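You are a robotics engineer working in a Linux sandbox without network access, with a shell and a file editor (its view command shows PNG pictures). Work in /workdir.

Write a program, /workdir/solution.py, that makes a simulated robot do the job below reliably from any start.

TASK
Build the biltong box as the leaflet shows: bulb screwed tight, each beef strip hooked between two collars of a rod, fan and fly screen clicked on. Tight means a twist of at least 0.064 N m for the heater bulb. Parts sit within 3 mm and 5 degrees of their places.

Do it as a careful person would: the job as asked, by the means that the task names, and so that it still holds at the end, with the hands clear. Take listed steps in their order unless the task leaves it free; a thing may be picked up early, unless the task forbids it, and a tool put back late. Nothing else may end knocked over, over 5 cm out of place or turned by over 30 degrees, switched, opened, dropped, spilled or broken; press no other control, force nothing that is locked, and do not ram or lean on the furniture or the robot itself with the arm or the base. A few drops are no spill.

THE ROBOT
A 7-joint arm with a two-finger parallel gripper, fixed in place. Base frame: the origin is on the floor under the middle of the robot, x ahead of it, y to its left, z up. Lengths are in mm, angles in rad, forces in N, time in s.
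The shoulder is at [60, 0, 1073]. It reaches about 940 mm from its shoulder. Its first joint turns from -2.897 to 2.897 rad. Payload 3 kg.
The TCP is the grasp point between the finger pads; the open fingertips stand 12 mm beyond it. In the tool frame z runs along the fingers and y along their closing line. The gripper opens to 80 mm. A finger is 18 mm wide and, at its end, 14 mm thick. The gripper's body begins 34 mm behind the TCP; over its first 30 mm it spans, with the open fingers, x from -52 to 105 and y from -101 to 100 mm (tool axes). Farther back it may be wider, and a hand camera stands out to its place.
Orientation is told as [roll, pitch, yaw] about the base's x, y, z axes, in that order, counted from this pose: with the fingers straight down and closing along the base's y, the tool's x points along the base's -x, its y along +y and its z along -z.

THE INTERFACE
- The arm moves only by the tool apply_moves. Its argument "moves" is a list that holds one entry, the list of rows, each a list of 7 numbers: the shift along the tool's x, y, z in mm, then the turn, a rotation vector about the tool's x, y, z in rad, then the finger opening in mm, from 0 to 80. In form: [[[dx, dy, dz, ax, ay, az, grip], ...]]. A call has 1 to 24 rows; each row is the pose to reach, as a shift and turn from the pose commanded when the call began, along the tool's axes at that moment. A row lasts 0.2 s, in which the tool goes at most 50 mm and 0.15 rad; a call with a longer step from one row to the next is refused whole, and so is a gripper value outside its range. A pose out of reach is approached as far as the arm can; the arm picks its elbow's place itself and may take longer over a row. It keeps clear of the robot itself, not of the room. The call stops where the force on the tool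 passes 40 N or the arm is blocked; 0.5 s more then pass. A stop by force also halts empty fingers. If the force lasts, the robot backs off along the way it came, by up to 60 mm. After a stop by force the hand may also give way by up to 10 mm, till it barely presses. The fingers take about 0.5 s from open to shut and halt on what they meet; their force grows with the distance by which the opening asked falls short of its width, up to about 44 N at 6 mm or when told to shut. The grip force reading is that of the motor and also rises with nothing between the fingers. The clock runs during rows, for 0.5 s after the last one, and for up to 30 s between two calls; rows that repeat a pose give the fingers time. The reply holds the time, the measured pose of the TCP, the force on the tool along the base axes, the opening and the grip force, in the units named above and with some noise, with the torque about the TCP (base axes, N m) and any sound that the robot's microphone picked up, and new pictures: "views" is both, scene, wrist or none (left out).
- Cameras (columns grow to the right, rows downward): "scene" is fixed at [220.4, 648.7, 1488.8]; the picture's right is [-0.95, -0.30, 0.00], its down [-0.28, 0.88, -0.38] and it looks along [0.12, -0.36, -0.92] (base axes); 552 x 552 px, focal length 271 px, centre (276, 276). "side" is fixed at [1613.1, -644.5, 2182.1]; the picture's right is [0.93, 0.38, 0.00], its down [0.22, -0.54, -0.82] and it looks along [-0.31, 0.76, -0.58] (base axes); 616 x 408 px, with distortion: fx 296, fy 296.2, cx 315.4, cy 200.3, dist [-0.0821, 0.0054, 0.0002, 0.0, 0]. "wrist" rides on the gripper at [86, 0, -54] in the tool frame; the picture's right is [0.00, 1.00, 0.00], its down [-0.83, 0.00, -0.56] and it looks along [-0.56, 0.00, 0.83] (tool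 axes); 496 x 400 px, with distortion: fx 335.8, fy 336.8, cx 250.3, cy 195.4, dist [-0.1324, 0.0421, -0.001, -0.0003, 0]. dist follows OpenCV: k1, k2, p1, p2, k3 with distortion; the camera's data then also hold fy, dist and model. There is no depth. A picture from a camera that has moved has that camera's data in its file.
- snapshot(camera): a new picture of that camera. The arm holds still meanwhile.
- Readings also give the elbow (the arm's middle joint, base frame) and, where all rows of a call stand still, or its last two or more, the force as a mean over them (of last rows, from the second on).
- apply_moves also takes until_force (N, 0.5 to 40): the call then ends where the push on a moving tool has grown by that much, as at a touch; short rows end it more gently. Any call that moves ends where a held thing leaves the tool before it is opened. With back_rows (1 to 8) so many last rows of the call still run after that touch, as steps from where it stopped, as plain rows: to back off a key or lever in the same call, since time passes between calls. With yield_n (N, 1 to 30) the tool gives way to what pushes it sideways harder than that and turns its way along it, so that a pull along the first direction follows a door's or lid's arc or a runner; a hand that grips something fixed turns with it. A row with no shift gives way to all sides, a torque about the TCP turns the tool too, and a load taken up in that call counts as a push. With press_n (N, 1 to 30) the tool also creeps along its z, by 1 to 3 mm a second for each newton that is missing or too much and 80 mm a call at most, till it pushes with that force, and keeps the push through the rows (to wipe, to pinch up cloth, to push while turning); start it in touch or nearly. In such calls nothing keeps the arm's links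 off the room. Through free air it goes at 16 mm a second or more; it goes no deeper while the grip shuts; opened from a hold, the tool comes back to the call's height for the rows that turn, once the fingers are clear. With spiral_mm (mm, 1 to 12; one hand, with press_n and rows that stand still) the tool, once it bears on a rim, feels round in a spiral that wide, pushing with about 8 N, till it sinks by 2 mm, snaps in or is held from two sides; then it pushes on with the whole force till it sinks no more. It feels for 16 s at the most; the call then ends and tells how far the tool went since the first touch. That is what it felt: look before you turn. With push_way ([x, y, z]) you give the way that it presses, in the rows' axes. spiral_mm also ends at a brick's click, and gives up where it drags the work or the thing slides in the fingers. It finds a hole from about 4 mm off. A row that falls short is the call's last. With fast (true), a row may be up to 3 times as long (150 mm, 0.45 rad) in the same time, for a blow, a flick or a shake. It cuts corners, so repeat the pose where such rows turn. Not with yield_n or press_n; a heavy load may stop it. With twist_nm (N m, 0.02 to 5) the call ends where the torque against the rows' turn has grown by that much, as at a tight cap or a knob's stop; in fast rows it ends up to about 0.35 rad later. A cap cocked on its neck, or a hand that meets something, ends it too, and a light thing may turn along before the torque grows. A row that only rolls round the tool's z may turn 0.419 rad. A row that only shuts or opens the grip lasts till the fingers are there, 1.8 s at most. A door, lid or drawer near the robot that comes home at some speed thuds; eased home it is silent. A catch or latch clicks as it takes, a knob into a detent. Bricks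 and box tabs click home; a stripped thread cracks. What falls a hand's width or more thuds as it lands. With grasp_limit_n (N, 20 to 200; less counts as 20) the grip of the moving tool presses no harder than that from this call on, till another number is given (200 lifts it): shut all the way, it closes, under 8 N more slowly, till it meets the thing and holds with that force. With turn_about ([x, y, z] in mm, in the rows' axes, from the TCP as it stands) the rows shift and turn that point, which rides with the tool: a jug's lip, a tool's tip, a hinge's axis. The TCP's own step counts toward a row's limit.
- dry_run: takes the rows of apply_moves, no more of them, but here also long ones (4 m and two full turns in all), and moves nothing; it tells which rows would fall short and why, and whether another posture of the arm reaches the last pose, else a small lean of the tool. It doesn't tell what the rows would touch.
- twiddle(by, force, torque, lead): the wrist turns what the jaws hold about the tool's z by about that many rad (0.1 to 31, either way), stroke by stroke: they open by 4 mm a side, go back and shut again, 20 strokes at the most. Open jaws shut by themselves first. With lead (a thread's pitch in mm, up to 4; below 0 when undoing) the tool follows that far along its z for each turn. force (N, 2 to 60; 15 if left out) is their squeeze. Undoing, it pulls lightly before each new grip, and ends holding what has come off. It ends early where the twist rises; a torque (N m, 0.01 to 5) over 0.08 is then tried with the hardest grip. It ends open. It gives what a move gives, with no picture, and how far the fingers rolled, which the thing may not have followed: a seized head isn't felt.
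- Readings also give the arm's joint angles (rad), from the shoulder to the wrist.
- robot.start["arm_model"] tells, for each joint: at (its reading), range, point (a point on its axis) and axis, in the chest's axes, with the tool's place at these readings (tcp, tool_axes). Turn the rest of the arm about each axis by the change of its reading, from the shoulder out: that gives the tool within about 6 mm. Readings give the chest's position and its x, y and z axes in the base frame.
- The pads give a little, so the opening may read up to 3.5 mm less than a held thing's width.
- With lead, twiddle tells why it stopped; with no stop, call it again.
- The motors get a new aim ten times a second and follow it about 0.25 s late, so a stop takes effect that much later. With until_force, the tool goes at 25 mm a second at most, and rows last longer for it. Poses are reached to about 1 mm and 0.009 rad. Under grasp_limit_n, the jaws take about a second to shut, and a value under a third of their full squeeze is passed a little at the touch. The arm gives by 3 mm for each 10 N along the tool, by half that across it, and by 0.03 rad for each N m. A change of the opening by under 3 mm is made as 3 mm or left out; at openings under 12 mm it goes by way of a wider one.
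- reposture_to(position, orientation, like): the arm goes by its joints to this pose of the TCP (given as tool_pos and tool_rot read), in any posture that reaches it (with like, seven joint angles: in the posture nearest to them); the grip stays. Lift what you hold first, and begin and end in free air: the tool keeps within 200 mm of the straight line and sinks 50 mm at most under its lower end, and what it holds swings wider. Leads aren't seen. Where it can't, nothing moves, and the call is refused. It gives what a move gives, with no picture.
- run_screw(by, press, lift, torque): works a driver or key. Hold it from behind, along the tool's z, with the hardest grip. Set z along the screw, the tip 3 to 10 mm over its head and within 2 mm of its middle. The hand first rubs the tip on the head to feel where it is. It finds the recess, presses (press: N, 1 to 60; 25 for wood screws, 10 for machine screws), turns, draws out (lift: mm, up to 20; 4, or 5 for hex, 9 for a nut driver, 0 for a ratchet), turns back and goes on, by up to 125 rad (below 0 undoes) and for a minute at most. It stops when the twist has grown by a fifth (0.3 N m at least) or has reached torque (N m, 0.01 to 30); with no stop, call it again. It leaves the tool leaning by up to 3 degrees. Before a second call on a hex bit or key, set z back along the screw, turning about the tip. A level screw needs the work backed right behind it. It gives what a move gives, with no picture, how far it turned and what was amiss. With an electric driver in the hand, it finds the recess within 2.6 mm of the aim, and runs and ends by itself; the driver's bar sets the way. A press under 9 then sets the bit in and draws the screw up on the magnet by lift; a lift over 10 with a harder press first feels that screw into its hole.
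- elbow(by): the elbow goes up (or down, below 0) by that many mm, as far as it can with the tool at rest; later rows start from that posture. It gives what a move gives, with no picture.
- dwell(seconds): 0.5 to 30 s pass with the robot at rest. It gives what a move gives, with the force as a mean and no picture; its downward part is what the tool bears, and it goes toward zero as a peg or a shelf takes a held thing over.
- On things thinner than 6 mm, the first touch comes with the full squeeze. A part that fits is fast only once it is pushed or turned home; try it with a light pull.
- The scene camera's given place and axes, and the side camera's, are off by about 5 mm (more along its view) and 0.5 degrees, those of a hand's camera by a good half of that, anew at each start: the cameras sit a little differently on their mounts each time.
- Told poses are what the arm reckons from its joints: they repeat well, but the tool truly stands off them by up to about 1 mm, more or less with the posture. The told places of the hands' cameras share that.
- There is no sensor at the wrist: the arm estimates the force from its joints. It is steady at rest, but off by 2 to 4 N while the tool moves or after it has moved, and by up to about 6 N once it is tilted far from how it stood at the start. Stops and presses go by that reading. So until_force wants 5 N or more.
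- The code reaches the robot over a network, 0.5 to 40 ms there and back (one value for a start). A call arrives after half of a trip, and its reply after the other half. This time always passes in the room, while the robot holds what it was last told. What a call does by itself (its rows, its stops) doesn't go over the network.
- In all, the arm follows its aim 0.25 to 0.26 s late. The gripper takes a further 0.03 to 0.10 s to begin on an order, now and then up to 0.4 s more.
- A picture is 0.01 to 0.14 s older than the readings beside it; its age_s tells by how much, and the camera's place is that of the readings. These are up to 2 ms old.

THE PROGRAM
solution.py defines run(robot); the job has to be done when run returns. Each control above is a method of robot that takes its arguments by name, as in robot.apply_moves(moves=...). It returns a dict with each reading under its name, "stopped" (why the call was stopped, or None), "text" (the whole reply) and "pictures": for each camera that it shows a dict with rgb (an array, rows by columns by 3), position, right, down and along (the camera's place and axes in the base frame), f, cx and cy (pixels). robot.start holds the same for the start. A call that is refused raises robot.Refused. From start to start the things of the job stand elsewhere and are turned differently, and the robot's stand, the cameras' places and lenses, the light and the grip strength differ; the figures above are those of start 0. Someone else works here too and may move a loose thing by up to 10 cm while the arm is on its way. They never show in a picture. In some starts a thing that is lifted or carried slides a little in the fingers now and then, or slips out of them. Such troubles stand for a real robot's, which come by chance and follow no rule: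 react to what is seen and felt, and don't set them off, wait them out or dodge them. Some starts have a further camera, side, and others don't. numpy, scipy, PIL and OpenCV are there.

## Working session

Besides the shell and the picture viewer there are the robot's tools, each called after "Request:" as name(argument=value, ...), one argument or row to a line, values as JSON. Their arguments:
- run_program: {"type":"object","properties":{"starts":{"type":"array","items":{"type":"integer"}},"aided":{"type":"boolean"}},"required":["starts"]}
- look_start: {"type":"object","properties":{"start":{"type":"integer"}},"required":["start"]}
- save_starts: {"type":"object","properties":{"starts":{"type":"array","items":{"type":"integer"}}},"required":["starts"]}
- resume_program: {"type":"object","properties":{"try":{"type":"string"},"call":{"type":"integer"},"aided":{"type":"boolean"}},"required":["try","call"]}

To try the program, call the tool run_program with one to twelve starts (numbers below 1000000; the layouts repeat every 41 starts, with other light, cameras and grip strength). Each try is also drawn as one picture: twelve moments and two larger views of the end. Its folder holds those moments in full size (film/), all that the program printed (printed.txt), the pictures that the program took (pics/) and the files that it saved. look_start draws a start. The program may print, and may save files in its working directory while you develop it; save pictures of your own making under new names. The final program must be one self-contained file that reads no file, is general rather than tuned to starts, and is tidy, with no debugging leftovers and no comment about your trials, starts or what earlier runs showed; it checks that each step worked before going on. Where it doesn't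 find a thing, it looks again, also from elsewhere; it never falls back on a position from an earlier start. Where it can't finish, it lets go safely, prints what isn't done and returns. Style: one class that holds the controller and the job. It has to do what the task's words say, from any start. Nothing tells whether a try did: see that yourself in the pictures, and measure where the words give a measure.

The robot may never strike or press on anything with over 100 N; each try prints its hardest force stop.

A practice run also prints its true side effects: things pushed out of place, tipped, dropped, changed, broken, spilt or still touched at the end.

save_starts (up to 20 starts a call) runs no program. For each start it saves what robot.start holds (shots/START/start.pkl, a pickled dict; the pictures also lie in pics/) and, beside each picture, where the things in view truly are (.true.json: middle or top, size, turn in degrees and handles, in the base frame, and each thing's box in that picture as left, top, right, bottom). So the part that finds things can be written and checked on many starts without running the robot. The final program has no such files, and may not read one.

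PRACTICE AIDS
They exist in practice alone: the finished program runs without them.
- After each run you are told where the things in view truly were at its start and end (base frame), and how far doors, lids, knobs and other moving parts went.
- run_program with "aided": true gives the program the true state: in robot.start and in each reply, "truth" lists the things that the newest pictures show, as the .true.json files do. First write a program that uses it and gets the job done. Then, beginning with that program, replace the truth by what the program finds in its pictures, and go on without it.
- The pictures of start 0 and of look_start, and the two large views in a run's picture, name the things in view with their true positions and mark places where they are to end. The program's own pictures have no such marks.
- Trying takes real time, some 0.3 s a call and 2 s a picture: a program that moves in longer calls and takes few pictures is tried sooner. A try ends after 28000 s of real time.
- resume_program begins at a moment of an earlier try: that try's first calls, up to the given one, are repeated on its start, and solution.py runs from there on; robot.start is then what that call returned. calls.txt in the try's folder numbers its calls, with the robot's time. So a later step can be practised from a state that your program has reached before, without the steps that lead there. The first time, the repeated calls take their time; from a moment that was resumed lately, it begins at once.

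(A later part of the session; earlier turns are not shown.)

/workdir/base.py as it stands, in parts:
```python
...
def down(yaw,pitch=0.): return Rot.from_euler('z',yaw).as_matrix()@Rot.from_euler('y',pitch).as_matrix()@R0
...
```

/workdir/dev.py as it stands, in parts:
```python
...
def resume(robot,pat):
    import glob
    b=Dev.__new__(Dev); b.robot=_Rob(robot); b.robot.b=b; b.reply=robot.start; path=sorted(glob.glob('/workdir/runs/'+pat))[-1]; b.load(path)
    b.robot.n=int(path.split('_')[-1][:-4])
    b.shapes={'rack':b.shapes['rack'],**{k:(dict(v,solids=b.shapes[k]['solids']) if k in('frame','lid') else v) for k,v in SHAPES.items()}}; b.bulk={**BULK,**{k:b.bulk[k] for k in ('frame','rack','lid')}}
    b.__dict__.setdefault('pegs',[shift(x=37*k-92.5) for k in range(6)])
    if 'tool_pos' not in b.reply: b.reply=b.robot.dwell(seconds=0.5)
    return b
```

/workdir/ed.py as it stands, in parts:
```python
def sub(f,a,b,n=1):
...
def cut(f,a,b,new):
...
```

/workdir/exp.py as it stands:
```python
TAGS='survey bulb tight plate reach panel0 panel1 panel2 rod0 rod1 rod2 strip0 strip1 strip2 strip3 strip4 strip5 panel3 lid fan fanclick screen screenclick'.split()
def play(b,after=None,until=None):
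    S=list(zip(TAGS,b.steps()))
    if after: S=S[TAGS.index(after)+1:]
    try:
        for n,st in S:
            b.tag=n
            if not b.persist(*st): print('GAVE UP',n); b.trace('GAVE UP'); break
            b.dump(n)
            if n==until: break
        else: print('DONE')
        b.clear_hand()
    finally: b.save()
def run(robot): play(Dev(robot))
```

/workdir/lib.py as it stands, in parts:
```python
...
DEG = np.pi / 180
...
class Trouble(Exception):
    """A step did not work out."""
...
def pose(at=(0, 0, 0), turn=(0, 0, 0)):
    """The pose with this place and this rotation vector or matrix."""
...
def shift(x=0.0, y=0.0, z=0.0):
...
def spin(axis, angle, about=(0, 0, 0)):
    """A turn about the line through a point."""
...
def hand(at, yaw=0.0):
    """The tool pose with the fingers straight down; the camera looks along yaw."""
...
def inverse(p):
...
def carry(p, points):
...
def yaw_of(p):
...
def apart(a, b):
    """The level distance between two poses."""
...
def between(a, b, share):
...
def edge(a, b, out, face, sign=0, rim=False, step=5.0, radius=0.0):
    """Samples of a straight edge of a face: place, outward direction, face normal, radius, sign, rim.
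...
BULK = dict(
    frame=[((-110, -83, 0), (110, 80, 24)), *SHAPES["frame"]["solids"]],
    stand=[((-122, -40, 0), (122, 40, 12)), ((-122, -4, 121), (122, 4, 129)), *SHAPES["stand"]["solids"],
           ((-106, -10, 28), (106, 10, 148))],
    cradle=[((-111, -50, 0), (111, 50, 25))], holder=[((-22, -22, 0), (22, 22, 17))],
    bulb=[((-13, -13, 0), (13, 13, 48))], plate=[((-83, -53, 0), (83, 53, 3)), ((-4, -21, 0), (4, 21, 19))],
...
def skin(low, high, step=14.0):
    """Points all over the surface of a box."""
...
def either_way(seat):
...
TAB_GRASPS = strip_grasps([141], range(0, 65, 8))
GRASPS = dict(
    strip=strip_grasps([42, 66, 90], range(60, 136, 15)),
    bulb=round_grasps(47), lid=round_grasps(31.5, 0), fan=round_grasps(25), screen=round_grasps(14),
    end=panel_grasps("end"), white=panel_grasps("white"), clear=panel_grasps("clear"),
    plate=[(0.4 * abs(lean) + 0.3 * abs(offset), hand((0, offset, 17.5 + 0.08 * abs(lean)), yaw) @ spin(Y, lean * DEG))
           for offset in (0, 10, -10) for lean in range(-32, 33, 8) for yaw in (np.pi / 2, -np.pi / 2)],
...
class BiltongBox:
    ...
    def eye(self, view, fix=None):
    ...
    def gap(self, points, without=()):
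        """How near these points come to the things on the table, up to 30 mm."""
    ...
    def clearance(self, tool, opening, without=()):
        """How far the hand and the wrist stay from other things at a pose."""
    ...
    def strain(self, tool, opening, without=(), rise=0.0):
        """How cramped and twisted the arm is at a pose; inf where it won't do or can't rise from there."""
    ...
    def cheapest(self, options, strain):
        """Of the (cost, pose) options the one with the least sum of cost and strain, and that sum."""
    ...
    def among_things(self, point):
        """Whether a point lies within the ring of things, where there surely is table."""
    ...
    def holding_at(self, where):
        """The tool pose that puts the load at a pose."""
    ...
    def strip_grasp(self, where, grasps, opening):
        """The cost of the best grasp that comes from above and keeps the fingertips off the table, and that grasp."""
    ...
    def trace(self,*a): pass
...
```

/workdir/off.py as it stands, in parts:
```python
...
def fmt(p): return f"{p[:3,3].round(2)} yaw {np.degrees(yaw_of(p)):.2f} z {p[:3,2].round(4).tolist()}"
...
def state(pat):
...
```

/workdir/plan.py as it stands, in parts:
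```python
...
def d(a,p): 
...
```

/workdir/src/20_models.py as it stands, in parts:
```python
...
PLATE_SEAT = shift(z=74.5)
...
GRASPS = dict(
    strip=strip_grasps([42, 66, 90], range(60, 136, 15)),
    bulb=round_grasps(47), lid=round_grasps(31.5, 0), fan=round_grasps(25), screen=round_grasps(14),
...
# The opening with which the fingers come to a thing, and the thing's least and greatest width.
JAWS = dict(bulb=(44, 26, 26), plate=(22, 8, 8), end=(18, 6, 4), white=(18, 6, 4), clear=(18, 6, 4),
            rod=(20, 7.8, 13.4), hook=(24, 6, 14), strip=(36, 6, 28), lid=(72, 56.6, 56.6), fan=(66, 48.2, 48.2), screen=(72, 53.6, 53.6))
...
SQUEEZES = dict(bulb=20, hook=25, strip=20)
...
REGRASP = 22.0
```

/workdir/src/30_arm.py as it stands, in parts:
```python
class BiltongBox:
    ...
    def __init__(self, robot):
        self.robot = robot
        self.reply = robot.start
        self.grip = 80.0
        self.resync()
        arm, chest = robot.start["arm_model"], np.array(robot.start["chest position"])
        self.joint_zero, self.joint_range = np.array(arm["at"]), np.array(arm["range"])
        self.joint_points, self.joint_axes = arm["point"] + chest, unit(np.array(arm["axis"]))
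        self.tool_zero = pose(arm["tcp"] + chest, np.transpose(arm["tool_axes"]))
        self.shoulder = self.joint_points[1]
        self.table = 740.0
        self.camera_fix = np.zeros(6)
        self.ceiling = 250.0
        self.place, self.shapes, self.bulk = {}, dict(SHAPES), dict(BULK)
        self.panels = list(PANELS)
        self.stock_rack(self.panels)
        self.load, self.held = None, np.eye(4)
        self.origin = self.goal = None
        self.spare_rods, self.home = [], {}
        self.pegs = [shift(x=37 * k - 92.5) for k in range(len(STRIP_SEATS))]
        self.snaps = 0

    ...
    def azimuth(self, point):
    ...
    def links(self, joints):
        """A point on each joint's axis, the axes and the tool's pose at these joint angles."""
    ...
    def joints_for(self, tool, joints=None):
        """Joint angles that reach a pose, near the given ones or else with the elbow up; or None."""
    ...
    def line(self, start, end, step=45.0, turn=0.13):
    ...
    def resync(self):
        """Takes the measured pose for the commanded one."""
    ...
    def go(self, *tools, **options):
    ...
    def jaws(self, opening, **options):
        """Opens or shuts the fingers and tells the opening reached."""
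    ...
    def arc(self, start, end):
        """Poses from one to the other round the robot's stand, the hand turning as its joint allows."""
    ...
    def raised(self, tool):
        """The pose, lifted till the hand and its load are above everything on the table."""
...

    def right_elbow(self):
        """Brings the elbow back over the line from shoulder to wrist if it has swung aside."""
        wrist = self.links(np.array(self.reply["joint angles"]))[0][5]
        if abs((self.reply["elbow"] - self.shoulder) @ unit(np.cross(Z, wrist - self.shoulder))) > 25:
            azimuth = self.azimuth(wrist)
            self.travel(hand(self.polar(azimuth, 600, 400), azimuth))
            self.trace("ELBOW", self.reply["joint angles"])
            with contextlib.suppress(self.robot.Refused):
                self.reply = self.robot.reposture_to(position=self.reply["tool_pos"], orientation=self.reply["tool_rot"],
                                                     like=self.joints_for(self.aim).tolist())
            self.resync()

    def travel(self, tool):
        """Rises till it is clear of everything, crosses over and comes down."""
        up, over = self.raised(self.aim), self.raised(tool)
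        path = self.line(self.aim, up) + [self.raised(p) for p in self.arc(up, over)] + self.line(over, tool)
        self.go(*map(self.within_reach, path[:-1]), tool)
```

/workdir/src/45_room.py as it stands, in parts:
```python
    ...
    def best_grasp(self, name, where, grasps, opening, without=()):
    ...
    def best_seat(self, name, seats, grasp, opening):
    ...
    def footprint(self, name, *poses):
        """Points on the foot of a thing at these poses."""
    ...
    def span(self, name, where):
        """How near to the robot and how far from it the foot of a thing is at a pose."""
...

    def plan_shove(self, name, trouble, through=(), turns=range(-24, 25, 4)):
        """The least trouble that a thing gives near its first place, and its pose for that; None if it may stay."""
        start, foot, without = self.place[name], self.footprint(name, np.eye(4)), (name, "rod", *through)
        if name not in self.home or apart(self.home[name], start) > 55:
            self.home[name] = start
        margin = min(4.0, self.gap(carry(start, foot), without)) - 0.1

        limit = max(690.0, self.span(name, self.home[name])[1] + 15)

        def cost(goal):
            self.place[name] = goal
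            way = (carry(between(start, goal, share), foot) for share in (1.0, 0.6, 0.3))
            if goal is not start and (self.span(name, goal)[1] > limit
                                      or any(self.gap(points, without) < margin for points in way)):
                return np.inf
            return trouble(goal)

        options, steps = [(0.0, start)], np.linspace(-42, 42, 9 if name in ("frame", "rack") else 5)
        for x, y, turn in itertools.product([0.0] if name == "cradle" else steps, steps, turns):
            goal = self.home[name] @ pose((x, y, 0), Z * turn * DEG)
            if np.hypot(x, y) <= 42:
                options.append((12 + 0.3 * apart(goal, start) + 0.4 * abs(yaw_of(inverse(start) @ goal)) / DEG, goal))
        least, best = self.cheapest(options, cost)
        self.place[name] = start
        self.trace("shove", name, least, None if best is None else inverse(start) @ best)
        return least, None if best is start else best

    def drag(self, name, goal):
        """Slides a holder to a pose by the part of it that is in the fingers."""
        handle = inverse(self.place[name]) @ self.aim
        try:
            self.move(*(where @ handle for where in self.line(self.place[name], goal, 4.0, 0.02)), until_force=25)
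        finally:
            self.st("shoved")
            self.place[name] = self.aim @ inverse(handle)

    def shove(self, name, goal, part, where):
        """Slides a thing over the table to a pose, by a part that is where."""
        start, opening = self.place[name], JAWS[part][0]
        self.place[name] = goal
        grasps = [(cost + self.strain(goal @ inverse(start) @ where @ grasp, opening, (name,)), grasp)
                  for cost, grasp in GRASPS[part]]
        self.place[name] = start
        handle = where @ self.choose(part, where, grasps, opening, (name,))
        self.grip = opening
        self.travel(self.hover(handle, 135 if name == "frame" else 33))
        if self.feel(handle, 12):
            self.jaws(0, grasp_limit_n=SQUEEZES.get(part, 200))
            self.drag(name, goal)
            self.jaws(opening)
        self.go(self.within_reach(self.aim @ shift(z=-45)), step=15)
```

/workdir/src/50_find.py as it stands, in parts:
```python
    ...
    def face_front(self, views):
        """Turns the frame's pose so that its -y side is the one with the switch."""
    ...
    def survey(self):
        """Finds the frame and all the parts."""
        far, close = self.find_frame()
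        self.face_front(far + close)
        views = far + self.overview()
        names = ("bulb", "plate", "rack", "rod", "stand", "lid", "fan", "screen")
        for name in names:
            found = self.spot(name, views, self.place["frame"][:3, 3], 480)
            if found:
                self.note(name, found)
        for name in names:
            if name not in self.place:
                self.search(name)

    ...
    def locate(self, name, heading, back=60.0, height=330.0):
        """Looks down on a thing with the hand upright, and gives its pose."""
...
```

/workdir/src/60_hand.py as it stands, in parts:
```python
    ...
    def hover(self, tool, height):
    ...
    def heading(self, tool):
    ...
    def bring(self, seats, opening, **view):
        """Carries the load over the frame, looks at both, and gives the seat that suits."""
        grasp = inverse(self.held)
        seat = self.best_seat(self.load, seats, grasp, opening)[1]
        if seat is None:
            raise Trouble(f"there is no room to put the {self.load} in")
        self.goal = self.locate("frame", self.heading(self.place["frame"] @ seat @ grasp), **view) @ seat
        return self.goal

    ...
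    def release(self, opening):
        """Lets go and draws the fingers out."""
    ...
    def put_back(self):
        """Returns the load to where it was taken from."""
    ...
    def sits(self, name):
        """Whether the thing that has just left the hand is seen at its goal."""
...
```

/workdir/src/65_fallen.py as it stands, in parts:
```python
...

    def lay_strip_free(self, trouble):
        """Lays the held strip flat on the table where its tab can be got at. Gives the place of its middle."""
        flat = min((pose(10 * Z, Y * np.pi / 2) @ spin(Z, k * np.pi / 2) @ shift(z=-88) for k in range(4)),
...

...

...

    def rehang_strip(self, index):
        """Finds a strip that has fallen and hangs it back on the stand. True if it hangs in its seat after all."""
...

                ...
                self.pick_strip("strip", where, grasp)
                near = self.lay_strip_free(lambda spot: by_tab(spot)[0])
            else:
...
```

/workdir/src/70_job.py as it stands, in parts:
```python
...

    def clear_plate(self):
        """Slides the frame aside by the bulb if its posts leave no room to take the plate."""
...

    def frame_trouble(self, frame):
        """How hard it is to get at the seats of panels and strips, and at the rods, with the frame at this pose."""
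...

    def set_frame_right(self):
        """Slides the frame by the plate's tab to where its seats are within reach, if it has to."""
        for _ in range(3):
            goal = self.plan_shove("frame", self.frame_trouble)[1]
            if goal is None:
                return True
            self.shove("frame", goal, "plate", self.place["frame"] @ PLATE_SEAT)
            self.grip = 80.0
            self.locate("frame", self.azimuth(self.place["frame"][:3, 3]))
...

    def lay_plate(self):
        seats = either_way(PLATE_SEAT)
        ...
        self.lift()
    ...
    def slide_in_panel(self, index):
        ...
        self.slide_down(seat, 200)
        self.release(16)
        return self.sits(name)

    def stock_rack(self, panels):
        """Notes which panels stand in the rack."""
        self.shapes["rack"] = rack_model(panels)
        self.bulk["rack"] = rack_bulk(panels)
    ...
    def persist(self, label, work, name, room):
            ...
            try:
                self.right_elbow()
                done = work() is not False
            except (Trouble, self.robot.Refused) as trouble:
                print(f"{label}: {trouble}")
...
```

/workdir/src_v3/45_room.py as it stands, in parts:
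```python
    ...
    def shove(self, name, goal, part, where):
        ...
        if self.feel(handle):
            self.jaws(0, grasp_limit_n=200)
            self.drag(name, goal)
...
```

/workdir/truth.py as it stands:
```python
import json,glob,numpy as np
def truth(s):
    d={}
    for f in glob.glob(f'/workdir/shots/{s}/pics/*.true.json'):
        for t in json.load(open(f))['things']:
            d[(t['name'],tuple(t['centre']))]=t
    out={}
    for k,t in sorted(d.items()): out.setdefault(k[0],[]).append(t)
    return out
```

View /workdir/start0/pics/000_scene.png

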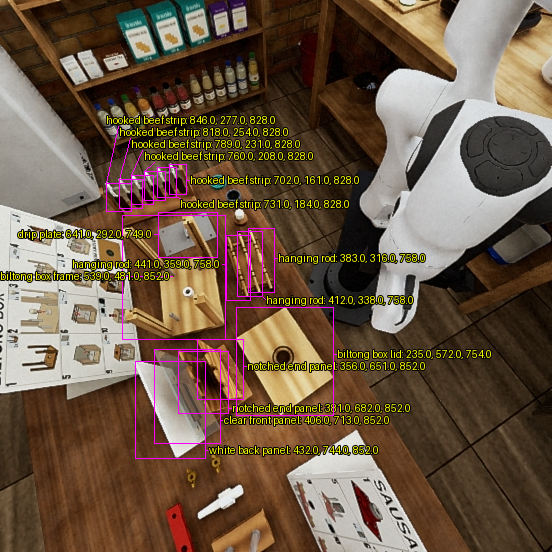

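```bash
cd /workdir && cp -r src src_v6 && cat > /tmp/p1.py <<'EOF'
import sys; sys.path.insert(0,'/workdir')
from ed import *
cut('30_arm.py','    def right_elbow(self):',None,'''    def right_elbow(self):
        """Brings the elbow to where clearance() expects it, with the tool at rest. False if it is there already."""
        joints = self.joints_for(self.aim)
        if joints is None:
            return False
        now, wanted = (self.links(np.array(angles))[0][3] for angles in (self.reply["joint angles"], joints))
        if np.linalg.norm(now - wanted) < 25:
            return False
        self.trace("ELBOW", np.linalg.norm(now - wanted))
        with contextlib.suppress(self.robot.Refused):
            self.reply = self.robot.reposture_to(position=self.reply["tool_pos"], orientation=self.reply["tool_rot"],
                                                 like=joints.tolist())
            self.resync()
        return True

    def travel(self, tool):
        """Rises till it is clear of everything, crosses over and comes down."""
        up, over = self.raised(self.aim), self.raised(tool)
        self.go(*map(self.within_reach, self.line(self.aim, up) + [self.raised(p) for p in self.arc(up, over)]))
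        if self.right_elbow() or not np.allclose(over, tool):
            self.go(*map(self.within_reach, self.line(over, tool)[:-1]), tool)
''')
sub('70_job.py',"                self.right_elbow()\n","")
EOF
python3 /tmp/p1.py && ./build.sh exp.py && ./S 043 | cut -c1-900; ls runs/043_start16/
```

```text
== 043_start16
  strip0@372 c22 g23 <342 p1 NOTE DROPPED: the held thing left the tool> <342 p1 TROUBLE strip 1 the hook slipped out of the fingers> c22 g24 HELD(0.62,0.67,0.25,2.56)p4 HELD(0.29,0.61,0.45,4.06)p5 hung-0.0 sits0.59(0,1,0)p6
  strip1@593 <373 p6 ELBOW [0.271, 0.147, 0.588, 1.733, -0.087, 1.286, 0.058]> c21 g22 <386 p8 NOTE DROPPED: the held thing left the tool heard: thud> <386 p8 TROUBLE strip 2 the hook slipped out of the fingers> FOUND5v0.78[630.05,132.15,754.61]upp22 <432 p22 NOTE row 19: the force on the tool passed its limit at 40 N (the readings are from af> <432 p22 TROUBLE strip 2 the arm was held up: row 19: the force on the tool passed its limit a> <434 p22 ELBOW [0.745, 0.134, -0.468, 1.738, 0.063, 1.283, -0.045]> FOUND5v0.76[629.95,132.22,754.11]upp36 g18 <484 p36 TROUBLE strip 2 there is no room to lay the strip down> FOUND5v0.77[629.83,132.15,754.37]upp50 g17 <540 p50 TROUBLE strip 2 there is no room to lay the strip down> FOUND5v0.77[629.44,131.89,754.22]upp64 <592 p64 NOTE row 19: the force on the tool passed its limit at 40 N (the readings are from af> <592 p64 TROUBLE strip 2 the arm was h
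calls.txt
film
film.png
log.txt
pics
printed.txt
shots.pkl
solution.py
state_strip0_372.pkl
state_strip1_593.pkl
```

```bash
cd /workdir && grep -n "strip \|took\|TROUB\|by tab\|lay" runs/043_start16/log.txt | cut -c1-330 | head -30
```

```text
5:[341 p1] took hook z 146.7 F [-0.5  0.2  0. ] T [ 0.02 -0.19  0.01] op 12.7 23.9 q3 0.23  
7:[342 p1] TROUBLE strip 1 the hook slipped out of the fingers
12:[353 p3] took hook z 146.7 F [-0.6  2.1  2.1] T [-0.31 -0.08  0.07] op 12.7 24.7 q3 0.25  
26:[384 p8] took hook z 147.1 F [0.1 1.5 2.3] T [-0.29 -0.09  0.17] op 12.7 22.7 q3 -0.21  
28:[386 p8] TROUBLE strip 2 the hook slipped out of the fingers
36:[430 p22] strip 5 [0.77 0.78 0.28 0.56 0.62 0.52 0.28 0.77 0.34 0.36 0.21 0.33 0.32 0.35 0.16 0.35] [630.05 132.15 754.61] [ 0.73  0.68 -0.02  0.06 -0.09 -0.99 -0.68  0.73 -0.1 ]
38:[432 p22] TROUBLE strip 2 the arm was held up: stopped in row 19: the force on the tool passed its limit at 40 N (the readings are from after the stop); the commanded pose is now the measured one
47:[478 p36] strip 5 [0.76 0.76 0.36 0.52 0.6  0.49 0.25 0.76 0.36 0.33 0.2  0.33 0.34 0.32 0.16 0.34] [629.95 132.22 754.11] [ 0.73  0.68 -0.03  0.05 -0.09 -0.99 -0.68  0.73 -0.1 ]
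48:[483 p36] took strip z 19.2 F [0.9 1.6 1.4] T [-0.05  0.22 -0.1 ] op 21.5 18.8 q3 -0.31  stops so far: 1, the hardest at 40 N
49:[484 p36] TROUBLE strip 2 there is no room to lay the strip down
58:[534 p50] strip 5 [0.77 0.77 0.3  0.53 0.61 0.52 0.28 0.77 0.32 0.36 0.2  0.34 0.34 0.34 0.14 0.35] [629.83 132.15 754.37] [ 0.73  0.68 -0.01  0.06 -0.08 -0.99 -0.68  0.72 -0.1 ]
59:[539 p50] took strip z 19.5 F [-0.4 -0.2 -0.2] T [ 0.07  0.03 -0.03] op 21.5 17.3 q3 -0.39  stops so far: 1, the hardest at 40 N
60:[540 p50] TROUBLE strip 2 there is no room to lay the strip down
68:[590 p64] strip 5 [0.76 0.77 0.29 0.55 0.6  0.59 0.28 0.76 0.36 0.35 0.22 0.33 0.33 0.34 0.12 0.34] [629.44 131.89 754.22] [ 0.73  0.68 -0.03  0.05 -0.09 -0.99 -0.68  0.72 -0.1 ]
70:[592 p64] TROUBLE strip 2 the arm was held up: stopped in row 19: the force on the tool passed its limit at 40 N (the readings are from after the stop); the commanded pose is now the measured one
```

```bash
cd /workdir && cat > t28.py <<'EOF'
from off import *
import time
b=state('043_start16/state_strip1*')
print({k:fmt(v) for k,v in b.place.items()})
R3=np.array([0.73,0.68,-0.03,0.05,-0.09,-0.99,-0.68,0.73,-0.1]).reshape(3,3).T
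u,_,v=np.linalg.svd(R3); where=pose([629.95,132.22,754.11],u@v)@shift(z=-88)
index=1
stand,peg=b.place['stand'],shift(x=max(37*index-110,-84))
def best_peg(grasp): return b.cheapest([(0.0, way) for way in either_way(stand @ peg)], lambda way: b.strain(way @ grasp, 16, ("stand",), 55))
G=[(cost + best_peg(grasp)[0], grasp) for cost, grasp in TAB_GRASPS]
print(np.array([g[0] for g in G]).reshape(9,-1))
by_tab=partial(b.strip_grasp,opening=24,grasps=G)
c,g=b.strip_grasp(where,GRASPS['strip'],36); print(c,fmt(g), fmt(where@g))
b.load='strip'; b.held=inverse(g)
flat = min((pose(10 * Z, Y * np.pi / 2) @ spin(Z, k * np.pi / 2) @ shift(z=-88) for k in range(4)), key=lambda lying: b.holding_at(lying)[2, 2])
print(fmt(b.holding_at(flat)))
here=np.array([630,132,740.]); steps=range(-400,401,40); n=[0,0,0,0]
for x,y in itertools.product(steps,steps):
  if not b.among_things(here+(x,y,0)): continue
  for yaw in range(0,360,30):
    spot=pose(here+(x,y,0),Z*yaw*DEG)@flat; n[0]+=1
    if b.gap(carry(spot, skin((-13, -9, 28), (13, 9, 148)))) < 10: continue
    n[1]+=1
    s=b.strain(b.holding_at(spot),36)
    if s==np.inf: continue
    n[2]+=1
    t=by_tab(spot)[0]
    if t<np.inf: n[3]+=1
print(n)
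EOF
time python3 t28.py
```

```text
{'frame': '[461.08 358.46 740.26] yaw 147.42 z [0.0, 0.0, 1.0]', 'holder': '[473.67 104.01 740.  ] yaw 0.00 z [0.0, 0.0, 1.0]', 'rack': '[329.38 596.73 740.  ] yaw -50.78 z [0.0, 0.0, 1.0]', 'cradle': '[348.5  217.17 740.09] yaw 120.72 z [-0.0001, -0.0004, 1.0]', 'stand': '[718.93 118.25 740.  ] yaw 43.09 z [0.0, 0.0, 1.0]', 'lid': '[168.77 473.92 740.  ] yaw 138.85 z [0.0, 0.0, 1.0]', 'fan': '[540.96  55.31 740.  ] yaw 0.00 z [0.0, 0.0, 1.0]', 'screen': '[597.15 -16.45 740.  ] yaw 0.00 z [0.0, 0.0, 1.0]'}
[[10.96 10.95 10.96 10.97  1.4   1.39  1.4   1.4  10.96 10.95 10.96 10.97  1.4   1.39  1.4   1.4 ]
 [12.56 12.55 12.56 12.57  3.    2.99  3.    3.01 12.56 12.55 12.56 12.57  3.    2.99  3.    3.01]
 [14.16 14.15 14.16 14.17  4.59  4.59  4.6   4.61 14.16 14.15 14.16 14.17  4.59  4.59  4.6   4.61]
 [15.76 15.75 15.76 15.77  6.19  6.19  6.2   6.21 15.76 15.75 15.76 15.77  6.19  6.19  6.2   6.21]
 [17.36 18.28 17.36 17.37  7.79  7.79  7.8   7.81 17.36 18.28 17.36 17.37  7.79  7.79  7.8   7.81]
 [26.8  34.59 18.96 18.97  9.39  9.39 11.32 11.33 26.8  34.59 18.96 18.97  9.39  9.39 11.32 11.33]
 [42.88   inf 20.74 21.97 10.99 10.99 11.   11.01 42.88   inf 20.74 21.97 10.99 10.99 11.   11.01]
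 [  inf   inf 26.28 31.09 12.59 12.59 14.52 14.53   inf   inf 26.28 31.09 12.59 12.59 14.52 14.53]
 [  inf   inf 37.89 46.77 14.19 14.19 16.12 16.13   inf   inf 37.89 46.77 14.19 14.19 16.12 16.13]]
21.09157235426442 [-0.   -4.9  87.17] yaw 90.00 z [0.0, 0.9659, -0.2588] [630.28 132.07 759.07] yaw 133.49 z [0.2223, -0.2769, -0.9348]
[-0.83  0.   14.9 ] yaw -0.00 z [-0.2588, -0.0, -0.9659]
[1212, 96, 1, 0]
real	0m2.871s
user	0m2.880s
sys	0m0.058s
```

```bash
cd /workdir && for s in $(seq 0 19); do ls runs/*_start$s/state_rod2* 2>/dev/null | tail -1; done; cat > t29.py <<'EOF'
from off import *
import time,sys
for st in range(20):
    P=sorted(glob.glob(f'/workdir/runs/*_start{st}/state_rod2*'))
    if not P: continue
    b=state(P[-1][len('/workdir/runs/'):]); index=1
    b.bulk['stand']=BULK['stand'][:-1]+[carry(shift(x=37*k-92.5),box) for k in range(2,6) for box in BULK['hook']]
    stand,peg=b.place['stand'],shift(x=max(37*index-110,-84))
    def best_peg(grasp): return b.cheapest([(0.0, way) for way in either_way(stand @ peg)], lambda way: b.strain(way @ grasp, 16, ("stand",), 55))
    G=[(cost + best_peg(grasp)[0], grasp) for cost, grasp in TAB_GRASPS]
    by_tab=partial(b.strip_grasp,opening=24,grasps=G)
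    out=[]; t0=time.time()
    for h,lean,side,yaw in ((66,90,1,0),(42,75,1,np.pi),(90,120,1,0),(66,60,1,0),(90,135,1,np.pi),(66,90,0,0)):
        g=pose(h * Z, Z * side * np.pi / 2) @ spin(Y, lean * DEG) @ hand((0, 0, 4), yaw)
        b.load='strip'; b.held=inverse(g)
        flat = min((pose(28 * Z, Y * np.pi / 2) @ spin(Z, k * np.pi / 2) @ shift(z=-118) for k in range(4)), key=lambda lying: b.holding_at(lying)[2, 2])
        rims=[pose((110,y,0),Z*t*DEG) for y in (-55,55) for t in (0,)]+[pose((x,80,0),Z*90*DEG) for x in (-80,-55,55,80)]+[pose((x,80,0),Z*(90-np.sign(x)*t)*DEG) for x in (-95,95) for t in (25,)]
        spots=[(0.0,lid@rim@flat) for lid in either_way(b.place['lid']) for rim in rims]
        def cost(spot):
            s=b.strain(b.holding_at(spot),34,('lid',))
            return s if s==np.inf else s+by_tab(spot)[0]
        out.append(b.cheapest(spots,cost)[0])
    print(st,np.array(out),round(time.time()-t0,1))
EOF
python3 t29.py
```

```text
runs/030_start0/state_rod2_337.pkl
runs/033_start1/state_rod2_348.pkl
runs/030_start2/state_rod2_305.pkl
runs/030_start3/state_rod2_295.pkl
runs/034_start4/state_rod2_407.pkl
runs/038_start5/state_rod2_384.pkl
runs/034_start6/state_rod2_328.pkl
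runs/036_start7/state_rod2_348.pkl
runs/035_start8/state_rod2_342.pkl
runs/035_start9/state_rod2_319.pkl
runs/038_start10/state_rod2_325.pkl
runs/036_start11/state_rod2_341.pkl
runs/035_start12/state_rod2_390.pkl
runs/036_start13/state_rod2_338.pkl
runs/038_start14/state_rod2_340.pkl
runs/036_start15/state_rod2_355.pkl
runs/038_start16/state_rod2_331.pkl
runs/036_start17/state_rod2_393.pkl
runs/038_start18/state_rod2_437.pkl
runs/036_start19/state_rod2_310.pkl
0 [22.61 24.01 22.63 24.27   inf 34.58] 4.9
1 [23.43 23.4  23.46 25.42   inf 34.69] 4.0
2 [24.46 23.39 24.51 26.48   inf 34.47] 3.9
3 [22.99 23.75 23.02 24.45   inf 34.85] 5.8
4 [24.72 26.88 24.76 26.35   inf 34.19] 1.9
5 [22.91 24.61 22.93 24.69   inf 34.35] 2.9
6 [23.19 24.47 23.23 25.06   inf 34.73] 3.7
7 [24.39 24.54 24.44 26.03   inf 34.69] 2.9
8 [23.88 24.72 23.92 25.56   inf 34.78] 3.2
9 [23.47 25.23 23.51 25.29   inf 35.06] 2.6
10 [27.82 24.97 27.88 30.63   inf 37.03] 2.7
11 [24.08 24.46 24.13 25.72   inf 34.63] 2.9
12 [22.81 24.   23.15 24.64   inf 34.48] 4.4
13 [24.15 24.45 24.19 25.79   inf 34.49] 3.3
14 [24.86 24.46 24.93 26.5    inf 34.94] 2.8
15 [24.78 24.21 24.84 26.42   inf 34.6 ] 4.1
16 [25.24 23.31 25.28 26.88   inf 34.87] 3.1
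17 [23.53 22.96 23.57 25.17   inf 34.58] 3.0
18 [24.35 26.66 24.38 25.98   inf 34.42] 1.7
19 [24.21 24.71 24.26 25.85   inf 34.71] 3.0
```

```bash
cd /workdir && cat > /tmp/p2.py <<'EOF'
import sys; sys.path.insert(0,'/workdir')
from ed import *
cut('65_fallen.py','    def lay_strip_free(self, trouble):','    def rehang_strip','''    def lay_strip_on_lid(self, trouble):
        """Lays the held strip flat on the lid with its tab over the edge. Gives the place of its middle."""
        lid = self.locate("lid", self.azimuth(self.place["lid"][:3, 3]), 0.0, 260.0)
        flat = min((pose(28 * Z, Y * np.pi / 2) @ spin(Z, k * np.pi / 2) @ shift(z=-118) for k in range(4)),
                   key=lambda lying: self.holding_at(lying)[2, 2])
        rims = [shift(110, y) for y in (55, -55)] + [pose((x, 80, 0), Z * np.pi / 2) for x in (-80, -55, 55, 80)]
        least, spot = self.cheapest([(0.0, side @ rim @ flat) for side in either_way(lid) for rim in rims],
                                    lambda spot: self.strain(self.holding_at(spot), 36, ("lid",)) + trouble(spot))
        if spot is None:
            raise Trouble("there is no room to lay the strip down")
        self.trace("lay", least, carry(spot, 88 * Z), spot[:3, 2])
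        self.origin = spot
        self.put_back()
        del self.place["strip"]
        return carry(spot, 88 * Z)

''')
sub('65_fallen.py','self.lay_strip_free(','self.lay_strip_on_lid(')
sub('20_models.py','range(60, 136, 15)),','range(60, 121, 15)),\n    post=[(0.0, hand((x, y, 213), yaw)) for x in (99, -99) for y in (69, -69) for yaw in (np.pi / 2, -np.pi / 2)],')
sub('20_models.py','JAWS = dict(bulb=(44, 26, 26),','JAWS = dict(post=(40, 22, 22), bulb=(44, 26, 26),')
# shoving
cut('45_room.py','    def plan_shove(','    def drag(','''    def plan_shove(self, name, trouble, through=(), turns=range(-24, 25, 4)):
        """The least trouble that a thing gives near where it was found, and its pose for that; None if it may stay.

        What someone has moved is taken back to its former place only if it is of no use near the new one.
        """
        start, foot, without = self.place[name], self.footprint(name, np.eye(4)), (name, "rod", *through)
        homes = self.homes.setdefault(name, [start])
        if all(apart(home, start) > 55 for home in homes):
            homes.insert(0, start)
        margin = min(4.0, self.gap(carry(start, foot), without)) - 0.1
        limit = max(690.0, *(self.span(name, home)[1] + 15 for home in homes))

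        def cost(goal):
            self.place[name] = goal
            way = (carry(between(start, goal, share), foot) for share in (1.0, 0.6, 0.3))
            if goal is not start and (self.span(name, goal)[1] > limit
                                      or any(self.gap(points, without) < margin for points in way)):
                return np.inf
            return trouble(goal)

        options, steps = [(0.0, start)], np.linspace(-42, 42, 9 if name in ("frame", "rack") else 5)
        for home, x, y, turn in itertools.product(homes, [0.0] if name == "cradle" else steps, steps, turns):
            goal = home @ pose((x, y, 0), Z * turn * DEG)
            if np.hypot(x, y) <= 42:
                effort = 12 + 0.3 * apart(goal, start) + 0.4 * abs(yaw_of(inverse(start) @ goal)) / DEG
                options.append((effort + 100 * (apart(goal, homes[0]) > 45 > apart(start, homes[0])), goal))
        least, best = self.cheapest(options, cost)
        self.place[name] = start
        self.trace("shove", name, least, None if best is None else inverse(start) @ best)
        return least, None if best is start else best

''')
sub('45_room.py','self.hover(handle, 135 if name == "frame" else 33)','self.hover(handle, 33)')
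sub('45_room.py','self.jaws(0, grasp_limit_n=SQUEEZES.get(part, 200))','self.jaws(0, grasp_limit_n=200)')
sub('30_arm.py','self.spare_rods, self.home = [], {}','self.spare_rods, self.homes = [], {}\n        self.handle = "post", np.eye(4)')
sub('50_find.py','''        self.face_front(far + close)
''','''        self.face_front(far + close)
        self.settled = self.place["frame"]
        self.homes["frame"] = [self.settled]
''')
cut('70_job.py','    def clear_plate(self):','    def frame_trouble','''    def slide_frame(self, trouble, **options):
        """Slides the frame to where it gives less trouble, if that is worth it. False if it is left where it is."""
        self.grip = 80.0
        frame = self.settled = self.locate("frame", self.azimuth(self.place["frame"][:3, 3]))
        goal = self.plan_shove("frame", trouble, **options)[1]
        if goal is not None:
            self.shove("frame", goal, self.handle[0], frame @ self.handle[1])
            self.settled = self.place["frame"]
        return goal is not None

    def clear_plate(self):
        """Slides the frame aside if its posts leave no room to take the plate."""
        self.slide_frame(lambda frame: self.best_grasp("plate", self.place["plate"], GRASPS["plate"], 22)[0]
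                         + self.best_seat("plate", either_way(PLATE_SEAT), hand(17.5 * Z, np.pi / 2), 22)[0])

''')
cut('70_job.py','    def set_frame_right(self):','    def lay_plate','''    def set_frame_right(self):
        """Slides the frame to where its seats are within reach, if it has to."""
        for _ in range(3):
            if not self.slide_frame(self.frame_trouble):
                break
        return self.frame_trouble(self.place["frame"]) < np.inf

''')
sub('70_job.py','''            try:
                done = work()''','''            try:
                if self.settled is not None and apart(self.place["frame"], self.settled) > 20:
                    self.set_frame_right()
                done = work()''')
sub('30_arm.py','self.origin = self.goal = None','self.origin = self.goal = self.settled = None')
sub('60_hand.py','''        if seat is None:
            raise Trouble(f"there is no room to put the {self.load} in")
        self.goal = self.locate("frame", self.heading(self.place["frame"] @ seat @ grasp), **view) @ seat
        return self.goal''','''        if seat is not None:
            frame = self.locate("frame", self.heading(self.place["frame"] @ seat @ grasp), **view)
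            if apart(frame, self.settled) < 20 or self.best_seat(self.load, [seat], grasp, opening)[0] < REGRASP:
                self.goal = frame @ seat
                return self.goal
        raise Trouble(f"there is no room to put the {self.load} in")''')
sub('70_job.py','''        self.release(16)
        return self.sits(name)

    def stock_rack''','''        self.release(16)
        if name == "white":
            self.handle = name, side
        return self.sits(name)

    def stock_rack''')
sub('../dev.py',"    b.__dict__.setdefault('pegs'","    b.__dict__.setdefault('homes',{k:[v] for k,v in b.__dict__.get('home',{}).items()}); b.__dict__.setdefault('settled',b.place.get('frame')); b.homes.setdefault('frame',[b.place['frame']]); b.__dict__.setdefault('handle',('post',np.eye(4)))\n    b.__dict__.setdefault('pegs'")
EOF
python3 /tmp/p2.py && ./build.sh exp.py && ./S 038 4 | cut -c1-700; grep -n "^def plan\|print" plan.py | head; cat plan.py | head -40
```

```text
== 038_start4
  survey@48 cal0.86 red[0.5, 0.26]
  ... c0 g17 seat105.9 seat87.3 seat76.5 seat65.7 <81 p21 TROUBLE the bulb the bulb did not go into its seat> HELD(0.68,0.83,2.35,-2.7)p22 c0 g17 <97 p23 TROUBLE the bulb there is no room to put the bulb in> c0 g17 <114 p25 TROUBLE the bulb there is no room to put the bulb in> HELD(0.73,0.87,2.46,-2.38)p26 c0 g17 <131 p27 TROUBLE the bulb there is no room to put the bulb in> c0 g17 <148 p29 TROUBLE the bulb there is no room to put the bulb in> <158 p30 GAVE UP>
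41:    print(*o,f'{time.time()-t0:.0f}s',flush=True)
from lay import *
import sys,time
def d(a,p): 
    if p is None: return None
    q=inverse(a)@p; return (round(q[0,3]),round(q[1,3]),round(np.degrees(yaw_of(q))))
def gd(g): return None if g is None else (round(np.hypot(g[0,3],g[1,3])),round(np.degrees(np.arccos(-g[2,2]))))
def study(b,L,tag):
    t0=time.time(); b.place=dict(L); b.table=740; o=[tag]
    def shove(n,tr):
        p=b.plan_shove(n,tr)[1]
        if p is not None: o.append(f'{n}{d(b.home[n],p)}'); b.place[n]=p
    p=b.plan_shove('frame',lambda _:b.best_grasp('plate',L['plate'],GRASPS['plate'],22)[0],turns=[0])[1]
    if p is not None:
        o.append('byBulb %.0f'%b.best_grasp('bulb',b.place['frame']@shift(z=28.5),GRASPS['bulb'],44,('frame',))[0]); b.place['frame']=p; o.append(f"{d(b.home['frame'],p)} %.0f"%b.best_grasp('bulb',b.place['frame']@shift(z=28.5),GRASPS['bulb'],44,('frame',))[0])
    c,g=b.best_grasp('plate',L['plate'],GRASPS['plate'],22); del b.place['plate']
    o.append(f'plate {c:.0f}{gd(g)}')
    if g is not None and b.best_seat('plate',either_way(shift(z=74.5)),g,22)[0]>REGRASP:
        up=hand(17.5*Z,yaw_of(g@pose(turn=FINGERS_DOWN)))
        o.append('rest %.0f'%min(b.strain(w@up,22)+b.strain(w@g,22) for w in (L['lid']@pose(28*Z,Z*k*np.pi/6) for k in range(12))))
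    b.built_in('frame',(-83,-53,24),(83,53,77)); shove('frame',b.frame_trouble); o.append('ft %.0f'%b.frame_trouble(b.place['frame']))
    for i in range(4):
        k,sl,side=PANELS[i]; b.stock_rack(PANELS[i:]); G=[b.seated(kk,either_way(se),16) for kk,_,se in PANELS[i:]]
        def sh(n,p,*a): o.append(f'{n}{d(b.home[n],p)}'); b.place[n]=p
        b.shove=sh; b.locate=lambda n,*a: b.place[n]
        p=b.clear_way_for_rack(partial(b.rack_trouble,PANELS[i:],G))
        if p is not None: sh('rack',p)
        w=b.place['rack']@shift(y=sl); st,de=b.panel_ways(k,w,G[0])
        c,g=b.best_grasp(k,w,G[0] if st<=de else GRASPS[k],18); o.append(f'{k} {c:.0f}{gd(g)}')
        if st>de:
            w=b.place['rack']@shift(y=-60); b.stock_rack(PANELS[i+1:]); c1=b.strain(w@g,18,('rack',),33)
            b.stock_rack([(k,-60,side)]+PANELS[i+1:]); c,g=b.best_grasp(k,w,G[0],18); o.append(f'VIA {c1:.0f} {c:.0f}{gd(g)}')
        b.built_in('frame',*np.sort(carry(side,BULK[k][0]),axis=0))
        if i==2:
            rods=[shift(y=y) for y in (-36,0,36)]; C=b.place['cradle']; rods.sort(key=lambda r:-apart(C@r,b.place['frame']))
            c0,g0=b.best_grasp('rod',C@rods[0],GRASPS['rod'],20); o.append('rod %.0f'%c0+str(gd(g0)))
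            shove('cradle',lambda c:b.strain(c@rods[0]@g0,12,('cradle',))+sum(b.best_grasp('rod',c@r,GRASPS['rod'],19)[0] for r in rods[1:]))
            o.append(' '.join('%.0f'%b.best_grasp('rod',b.place['cradle']@r,GRASPS['rod'],19)[0] for r in rods[1:]))
            S=max(either_way(L['stand']),key=lambda p:b.distance(p@shift(x=1)))
            o.append('hooks '+' '.join('/'.join('%.0f'%b.best_grasp('hook',w,b.seated('hook',[STRIP_SEATS[j]],20),24)[0] for w in either_way(S@shift(x=37*j-92.5))) for j in range(6)))
    b.stock_rack([]); o.append('lid %.0f'%b.best_grasp('lid',L['lid'],b.seated('lid',either_way(shift(z=216)),66),72)[0])
```

```bash
cd /workdir && cat > /tmp/p3.py <<'EOF'
import sys; sys.path.insert(0,'/workdir')
from ed import *
sub('45_room.py','''        homes = self.homes.setdefault(name, [start])
        if all(apart(home, start) > 55 for home in homes):
            homes.insert(0, start)
''','''        homes = self.homes[name] = [start] * (name not in self.left or self.disturbed(name)) + self.homes.get(name, [])
        self.left[name] = start
''')
sub('45_room.py','    def plan_shove(','''    def disturbed(self, name):
        """Whether a thing was last seen away from where the arm left it."""
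        return name in self.left and apart(self.place[name], self.left[name]) > 20

    def plan_shove(''')
sub('45_room.py','self.place[name] = self.aim @ inverse(handle)','self.place[name] = self.left[name] = self.aim @ inverse(handle)')
sub('30_arm.py','self.spare_rods, self.homes = [], {}','self.spare_rods, self.homes, self.left = [], {}, {}')
sub('30_arm.py','self.origin = self.goal = self.settled = None','self.origin = self.goal = None')
sub('50_find.py','''        self.settled = self.place["frame"]
        self.homes["frame"] = [self.settled]
''','''        self.left["frame"], self.homes["frame"] = self.place["frame"], [self.place["frame"]]
''')
sub('70_job.py','frame = self.settled = self.locate','frame = self.locate')
sub('70_job.py','            self.settled = self.place["frame"]\n','')
sub('70_job.py','if self.settled is not None and apart(self.place["frame"], self.settled) > 20:','if self.disturbed("frame"):')
sub('60_hand.py','if apart(frame, self.settled) < 20 or','if not self.disturbed("frame") or')
sub('../dev.py',"b.__dict__.setdefault('settled',b.place.get('frame'));","b.__dict__.setdefault('left',{k:b.place[k] for k in ['frame',*b.homes]});")
s=open('/workdir/plan.py').read()
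s=s.replace("b.home[n]","b.homes[n][0]")
i=s.index("    p=b.plan_shove('frame',lambda _"); j=s.index("    c,g=b.best_grasp('plate'")
s=s[:i]+'''    b.locate=lambda n,*a: b.place[n]
    def sh(n,p,*a): o.append(f'{n}{d(b.homes[n][0],p)}'); b.place[n]=b.left[n]=p
    b.shove=sh; b.clear_plate(); o.append(f'{time.time()-t0:.0f}s')
'''+s[j:]
s=s.replace("b.place[n]=p\n","b.place[n]=b.left[n]=p\n").replace("b.place[n]=b.left[n]=b.left[n]=p","b.place[n]=b.left[n]=p")
open('/workdir/plan.py','w').write(s)
EOF
python3 /tmp/p3.py && ./build.sh exp.py && tail -8 plan.py && (python3 plan.py 0 1 2 3 4 5 6 7 8 9 > /tmp/pa.txt 2>&1 & python3 plan.py 10 11 12 13 14 15 16 17 18 19 > /tmp/pb.txt 2>&1; wait; cat /tmp/pa.txt /tmp/pb.txt | cut -c1-130)
```

```text
            o.append(' '.join('%.0f'%b.best_grasp('rod',b.place['cradle']@r,GRASPS['rod'],19)[0] for r in rods[1:]))
            S=max(either_way(L['stand']),key=lambda p:b.distance(p@shift(x=1)))
            o.append('hooks '+' '.join('/'.join('%.0f'%b.best_grasp('hook',w,b.seated('hook',[STRIP_SEATS[j]],20),24)[0] for w in either_way(S@shift(x=37*j-92.5))) for j in range(6)))
    b.stock_rack([]); o.append('lid %.0f'%b.best_grasp('lid',L['lid'],b.seated('lid',either_way(shift(z=216)),66),72)[0])
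    print(*o,f'{time.time()-t0:.0f}s',flush=True)
if __name__=='__main__':
    for s in map(int,sys.argv[1:]):
        b,L,ys=layout(s); study(b,L,s)
Traceback (most recent call last):
  File "/workdir/plan.py", line 44, in <module>
    b,L,ys=layout(s); study(b,L,s)
                      ~~~~~^^^^^^^
  File "/workdir/plan.py", line 20, in study
    b.built_in('frame',(-83,-53,24),(83,53,77)); shove('frame',b.frame_trouble); o.append('ft %.0f'%b.frame_trouble(b.place['frame
                                                 ~~~~~^^^^^^^^^^^^^^^^^^^^^^^^^
  File "/workdir/plan.py", line 10, in shove
    p=b.plan_shove(n,tr)[1]
      ~~~~~~~~~~~~^^^^^^
  File "/workdir/lib.py", line 924, in plan_shove
    homes = self.homes[name] = [start] * (name not in self.left or self.disturbed(name)) + self.homes.get(name, [])
                               ~~~~~~~~^~~~~~~~~~~~~~~~~~~~~~~~~~~~~~~~~~~~~~~~~~~~~~~~~
TypeError: can't multiply sequence by non-int of type 'numpy.bool'
Traceback (most recent call last):
  File "/workdir/plan.py", line 44, in <module>
    b,L,ys=layout(s); study(b,L,s)
                      ~~~~~^^^^^^^
  File "/workdir/plan.py", line 20, in study
    b.built_in('frame',(-83,-53,24),(83,53,77)); shove('frame',b.frame_trouble); o.append('ft %.0f'%b.frame_trouble(b.place['frame
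                                                 ~~~~~^^^^^^^^^^^^^^^^^^^^^^^^^
  File "/workdir/plan.py", line 10, in shove
    p=b.plan_shove(n,tr)[1]
      ~~~~~~~~~~~~^^^^^^
  File "/workdir/lib.py", line 924, in plan_shove
    homes = self.homes[name] = [start] * (name not in self.left or self.disturbed(name)) + self.homes.get(name, [])
                               ~~~~~~~~^~~~~~~~~~~~~~~~~~~~~~~~~~~~~~~~~~~~~~~~~~~~~~~~~
TypeError: can't multiply sequence by non-int of type 'numpy.bool'
```

```bash
cd /workdir && cat > /tmp/p4.py <<'EOF'
import sys; sys.path.insert(0,'/workdir')
from ed import *
sub('45_room.py','''        homes = self.homes[name] = [start] * (name not in self.left or self.disturbed(name)) + self.homes.get(name, [])
        self.left[name] = start
''','''        homes = self.homes.setdefault(name, [start])
        if self.disturbed(name):
            homes.insert(0, start)
        self.left[name] = start
''')
EOF
python3 /tmp/p4.py && ./build.sh exp.py && (python3 plan.py 0 1 2 3 4 5 6 7 8 9 > /tmp/pa.txt 2>&1 & python3 plan.py 10 11 12 13 14 15 16 17 18 19 > /tmp/pb.txt 2>&1; wait; cat /tmp/pa.txt /tmp/pb.txt | cut -c1-190)
```

```text
Still running in the background as job /tmp/bash_jobs.1000/92dcf9134860 (pid 9327).
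```

```bash
cd /workdir; cat /tmp/pa.txt /tmp/pb.txt | cut -c1-230; ps aux | grep plan.py | head; cat /tmp/bash_jobs.1000/92dcf9134860/rc 2>/dev/null
```

```text
0 0s plate 13(0, 24) rest 38 ft 9 rack(11, -21, -4) end 4(0, 0) end 4(0, 0) white 17(0, 16) rod 2(0, 0) cradle(0, -21, 4) 2 5 hooks 21/22 21/22 3/3 2/3 3/3 19/20 clear 5(0, 0) lid 0 23s
1 0s plate 8(0, 16) rest 38 ft 17 rack(-21, -32, -12) end 3(0, 0) end 4(0, 0) white 35(0, 32) rod 2(0, 0) 2 16 hooks 22/22 22/22 3/3 3/3 3/3 3/3 clear 5(0, 0) lid 1 28s
2 0s plate 13(10, 16) rest 38 ft 5 end 3(0, 0) end 3(0, 0) white 5(0, 0) rod 2(0, 0) 2 9 hooks 22/22 21/22 3/3 2/3 3/3 2/3 clear 5(0, 0) lid 1 3s
3 0s plate 8(0, 8) ft 5 end 3(0, 0) end 3(0, 0) white 5(0, 0) rod 2(0, 0) cradle(0, -42, -16) 2 7 hooks 22/22 22/22 3/3 3/3 3/3 3/3 clear 5(0, 0) lid 1 13s
4 0s plate 9(0, 16) rest 38 frame(0, 32, -8) ft 23 rack(21, -21, -16) end 9(0, 8) end 23(18, 8) white 38(0, 24) rod 2(0, 0) cradle(0, -42, 24) 2 2 hooks 25/21 22/21 7/2 3/2 7/2 3/2 clear 50(0, 32) lid 1 386s
5 0s plate 12(10, 16) rest 38 frame(-21, 32, 4) ft 18 lid(-21, -21, -8) rack(0, -42, -12) end 3(0, 0) end 9(0, 8) white 53(35, 32) VIA 25 4(0, 0) rod 2(0, 0) cradle(0, -42, 0) 2 7 hooks 26/21 22/21 7/2 3/2 7/2 3/2 clear 48(0, 32) 
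6 1s plate 17(10, 16) rest 37 ft 5 rack(10, -10, -20) end 2(0, 0) end 2(0, 0) white 4(0, 0) rod 2(0, 0) 2 7 hooks 22/22 22/22 3/3 3/3 3/3 3/3 clear 4(0, 0) lid 2 17s
7 24s plate 34(0, 8) ft 5 rack(21, -21, 0) end 4(0, 0) end 3(0, 0) white 5(0, 0) rod 2(0, 0) 2 14 hooks 22/22 22/22 4/3 3/3 4/3 3/3 clear 5(0, 0) lid 2 36s
8 0s plate 15(0, 24) rest 38 ft 19 end 4(0, 0) end 4(0, 0) white 6(0, 0) rod 4(1, 6) 11 26 hooks 22/22 22/22 3/3 3/3 3/3 3/3 clear 6(0, 0) lid 1 14s
9 13s plate 25(0, 16) rest 37 ft 5 end 4(0, 0) end 4(0, 0) white 6(0, 0) rod 2(0, 0) 2 28 hooks 22/22 22/22 4/3 3/3 3/3 3/3 clear 6(0, 0) lid 1 23s
10 18s plate 24(0, 16) rest 37 frame(0, 10, -4) ft 6 end 3(0, 0) end 3(0, 0) white 5(0, 0) rod 20(42, 13) 4 2 hooks 22/22 22/22 3/3 3/3 3/3 3/3 clear 5(0, 0) lid 2 24s
11 0s plate 13(0, 16) rest 38 ft 5 rack(0, -42, -16) end 3(0, 0) end 4(0, 0) white 5(0, 0) rod 2(0, 0) cradle(0, -42, 0) 2 5 hooks 22/22 21/22 3/3 3/3 3/3 2/3 clear 5(0, 0) lid 1 20s
12 7s plate 20(10, 24) rest 38 ft 5 rack(-10, -31, -24) end 2(0, 0) end 3(0, 0) white 24(0, 8) rod 2(0, 0) cradle(0, -21, 8) 2 7 hooks 21/22 21/34 2/3 2/15 2/3 2/15 clear 5(0, 0) lid 0 41s
13 14s plate 24(10, 24) rest 38 ft 5 end 4(0, 0) end 4(0, 0) white 6(0, 0) rod 4(1, 6) 2 2 hooks 22/22 21/22 3/3 3/3 3/3 2/3 clear 6(0, 0) lid 1 17s
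14 0s plate 8(0, 16) rest 37 frame(42, 0, -12) ft 17 end 5(0, 0) end 5(0, 0) white 3(0, 0) rod 16(42, 12) cradle(0, 0, 24) 3 4 hooks 25/20 25/20 6/1 6/1 6/1 6/1 clear 3(0, 0) lid 1 24s
15 frame(10, -10, 0) 29s plate 17(0, 16) rest 37 ft 5 rack(0, -32, -20) end 3(0, 0) end 3(0, 0) white 11(0, 8) rod 2(0, 0) cradle(0, -42, -8) 2 5 hooks 22/22 21/22 3/3 2/4 3/3 2/3 clear 5(0, 0) lid 2 57s
16 1s plate 16(0, 16) rest 37 ft 5 end 3(0, 0) end 4(0, 0) white 5(0, 0) rod 2(0, 0) cradle(0, 0, -8) 7 31 hooks 22/22 21/23 3/4 3/4 3/3 3/4 clear 5(0, 0) lid 1 15s
17 0s plate 12(0, 24) rest 38 ft 5 rack(0, -42, -16) end 3(0, 0) end 5(0, 0) white 7(0, 0) rod 2(0, 0) 2 23 hooks 22/22 22/22 3/3 3/3 3/3 8/8 clear 7(0, 0) lid 1 18s
18 0s plate 8(0, 16) rest 39 frame(32, 0, 0) ft 5 rack(21, -32, -12) end 5(0, 0) end 26(0, 16) white 58(66, 32) VIA 41 3(0, 0) rod 10(2, 18) cradle(0, -42, 20) 8 11 hooks 19/24 19/24 1/5 1/5 1/5 1/5 clear 50(0, 32) lid 1 102s
19 1s plate 17(0, 16) rest 38 ft 5 end 3(0, 0) end 3(0, 0) white 5(0, 0) rod 8(1, 12) 2 2 hooks 22/22 22/22 3/3 3/3 3/3 3/3 clear 5(0, 0) lid 1 5s
agent     9364  0.0  0.0   4320  2632 ?        S    23:04   0:00 grep plan.py
0
```

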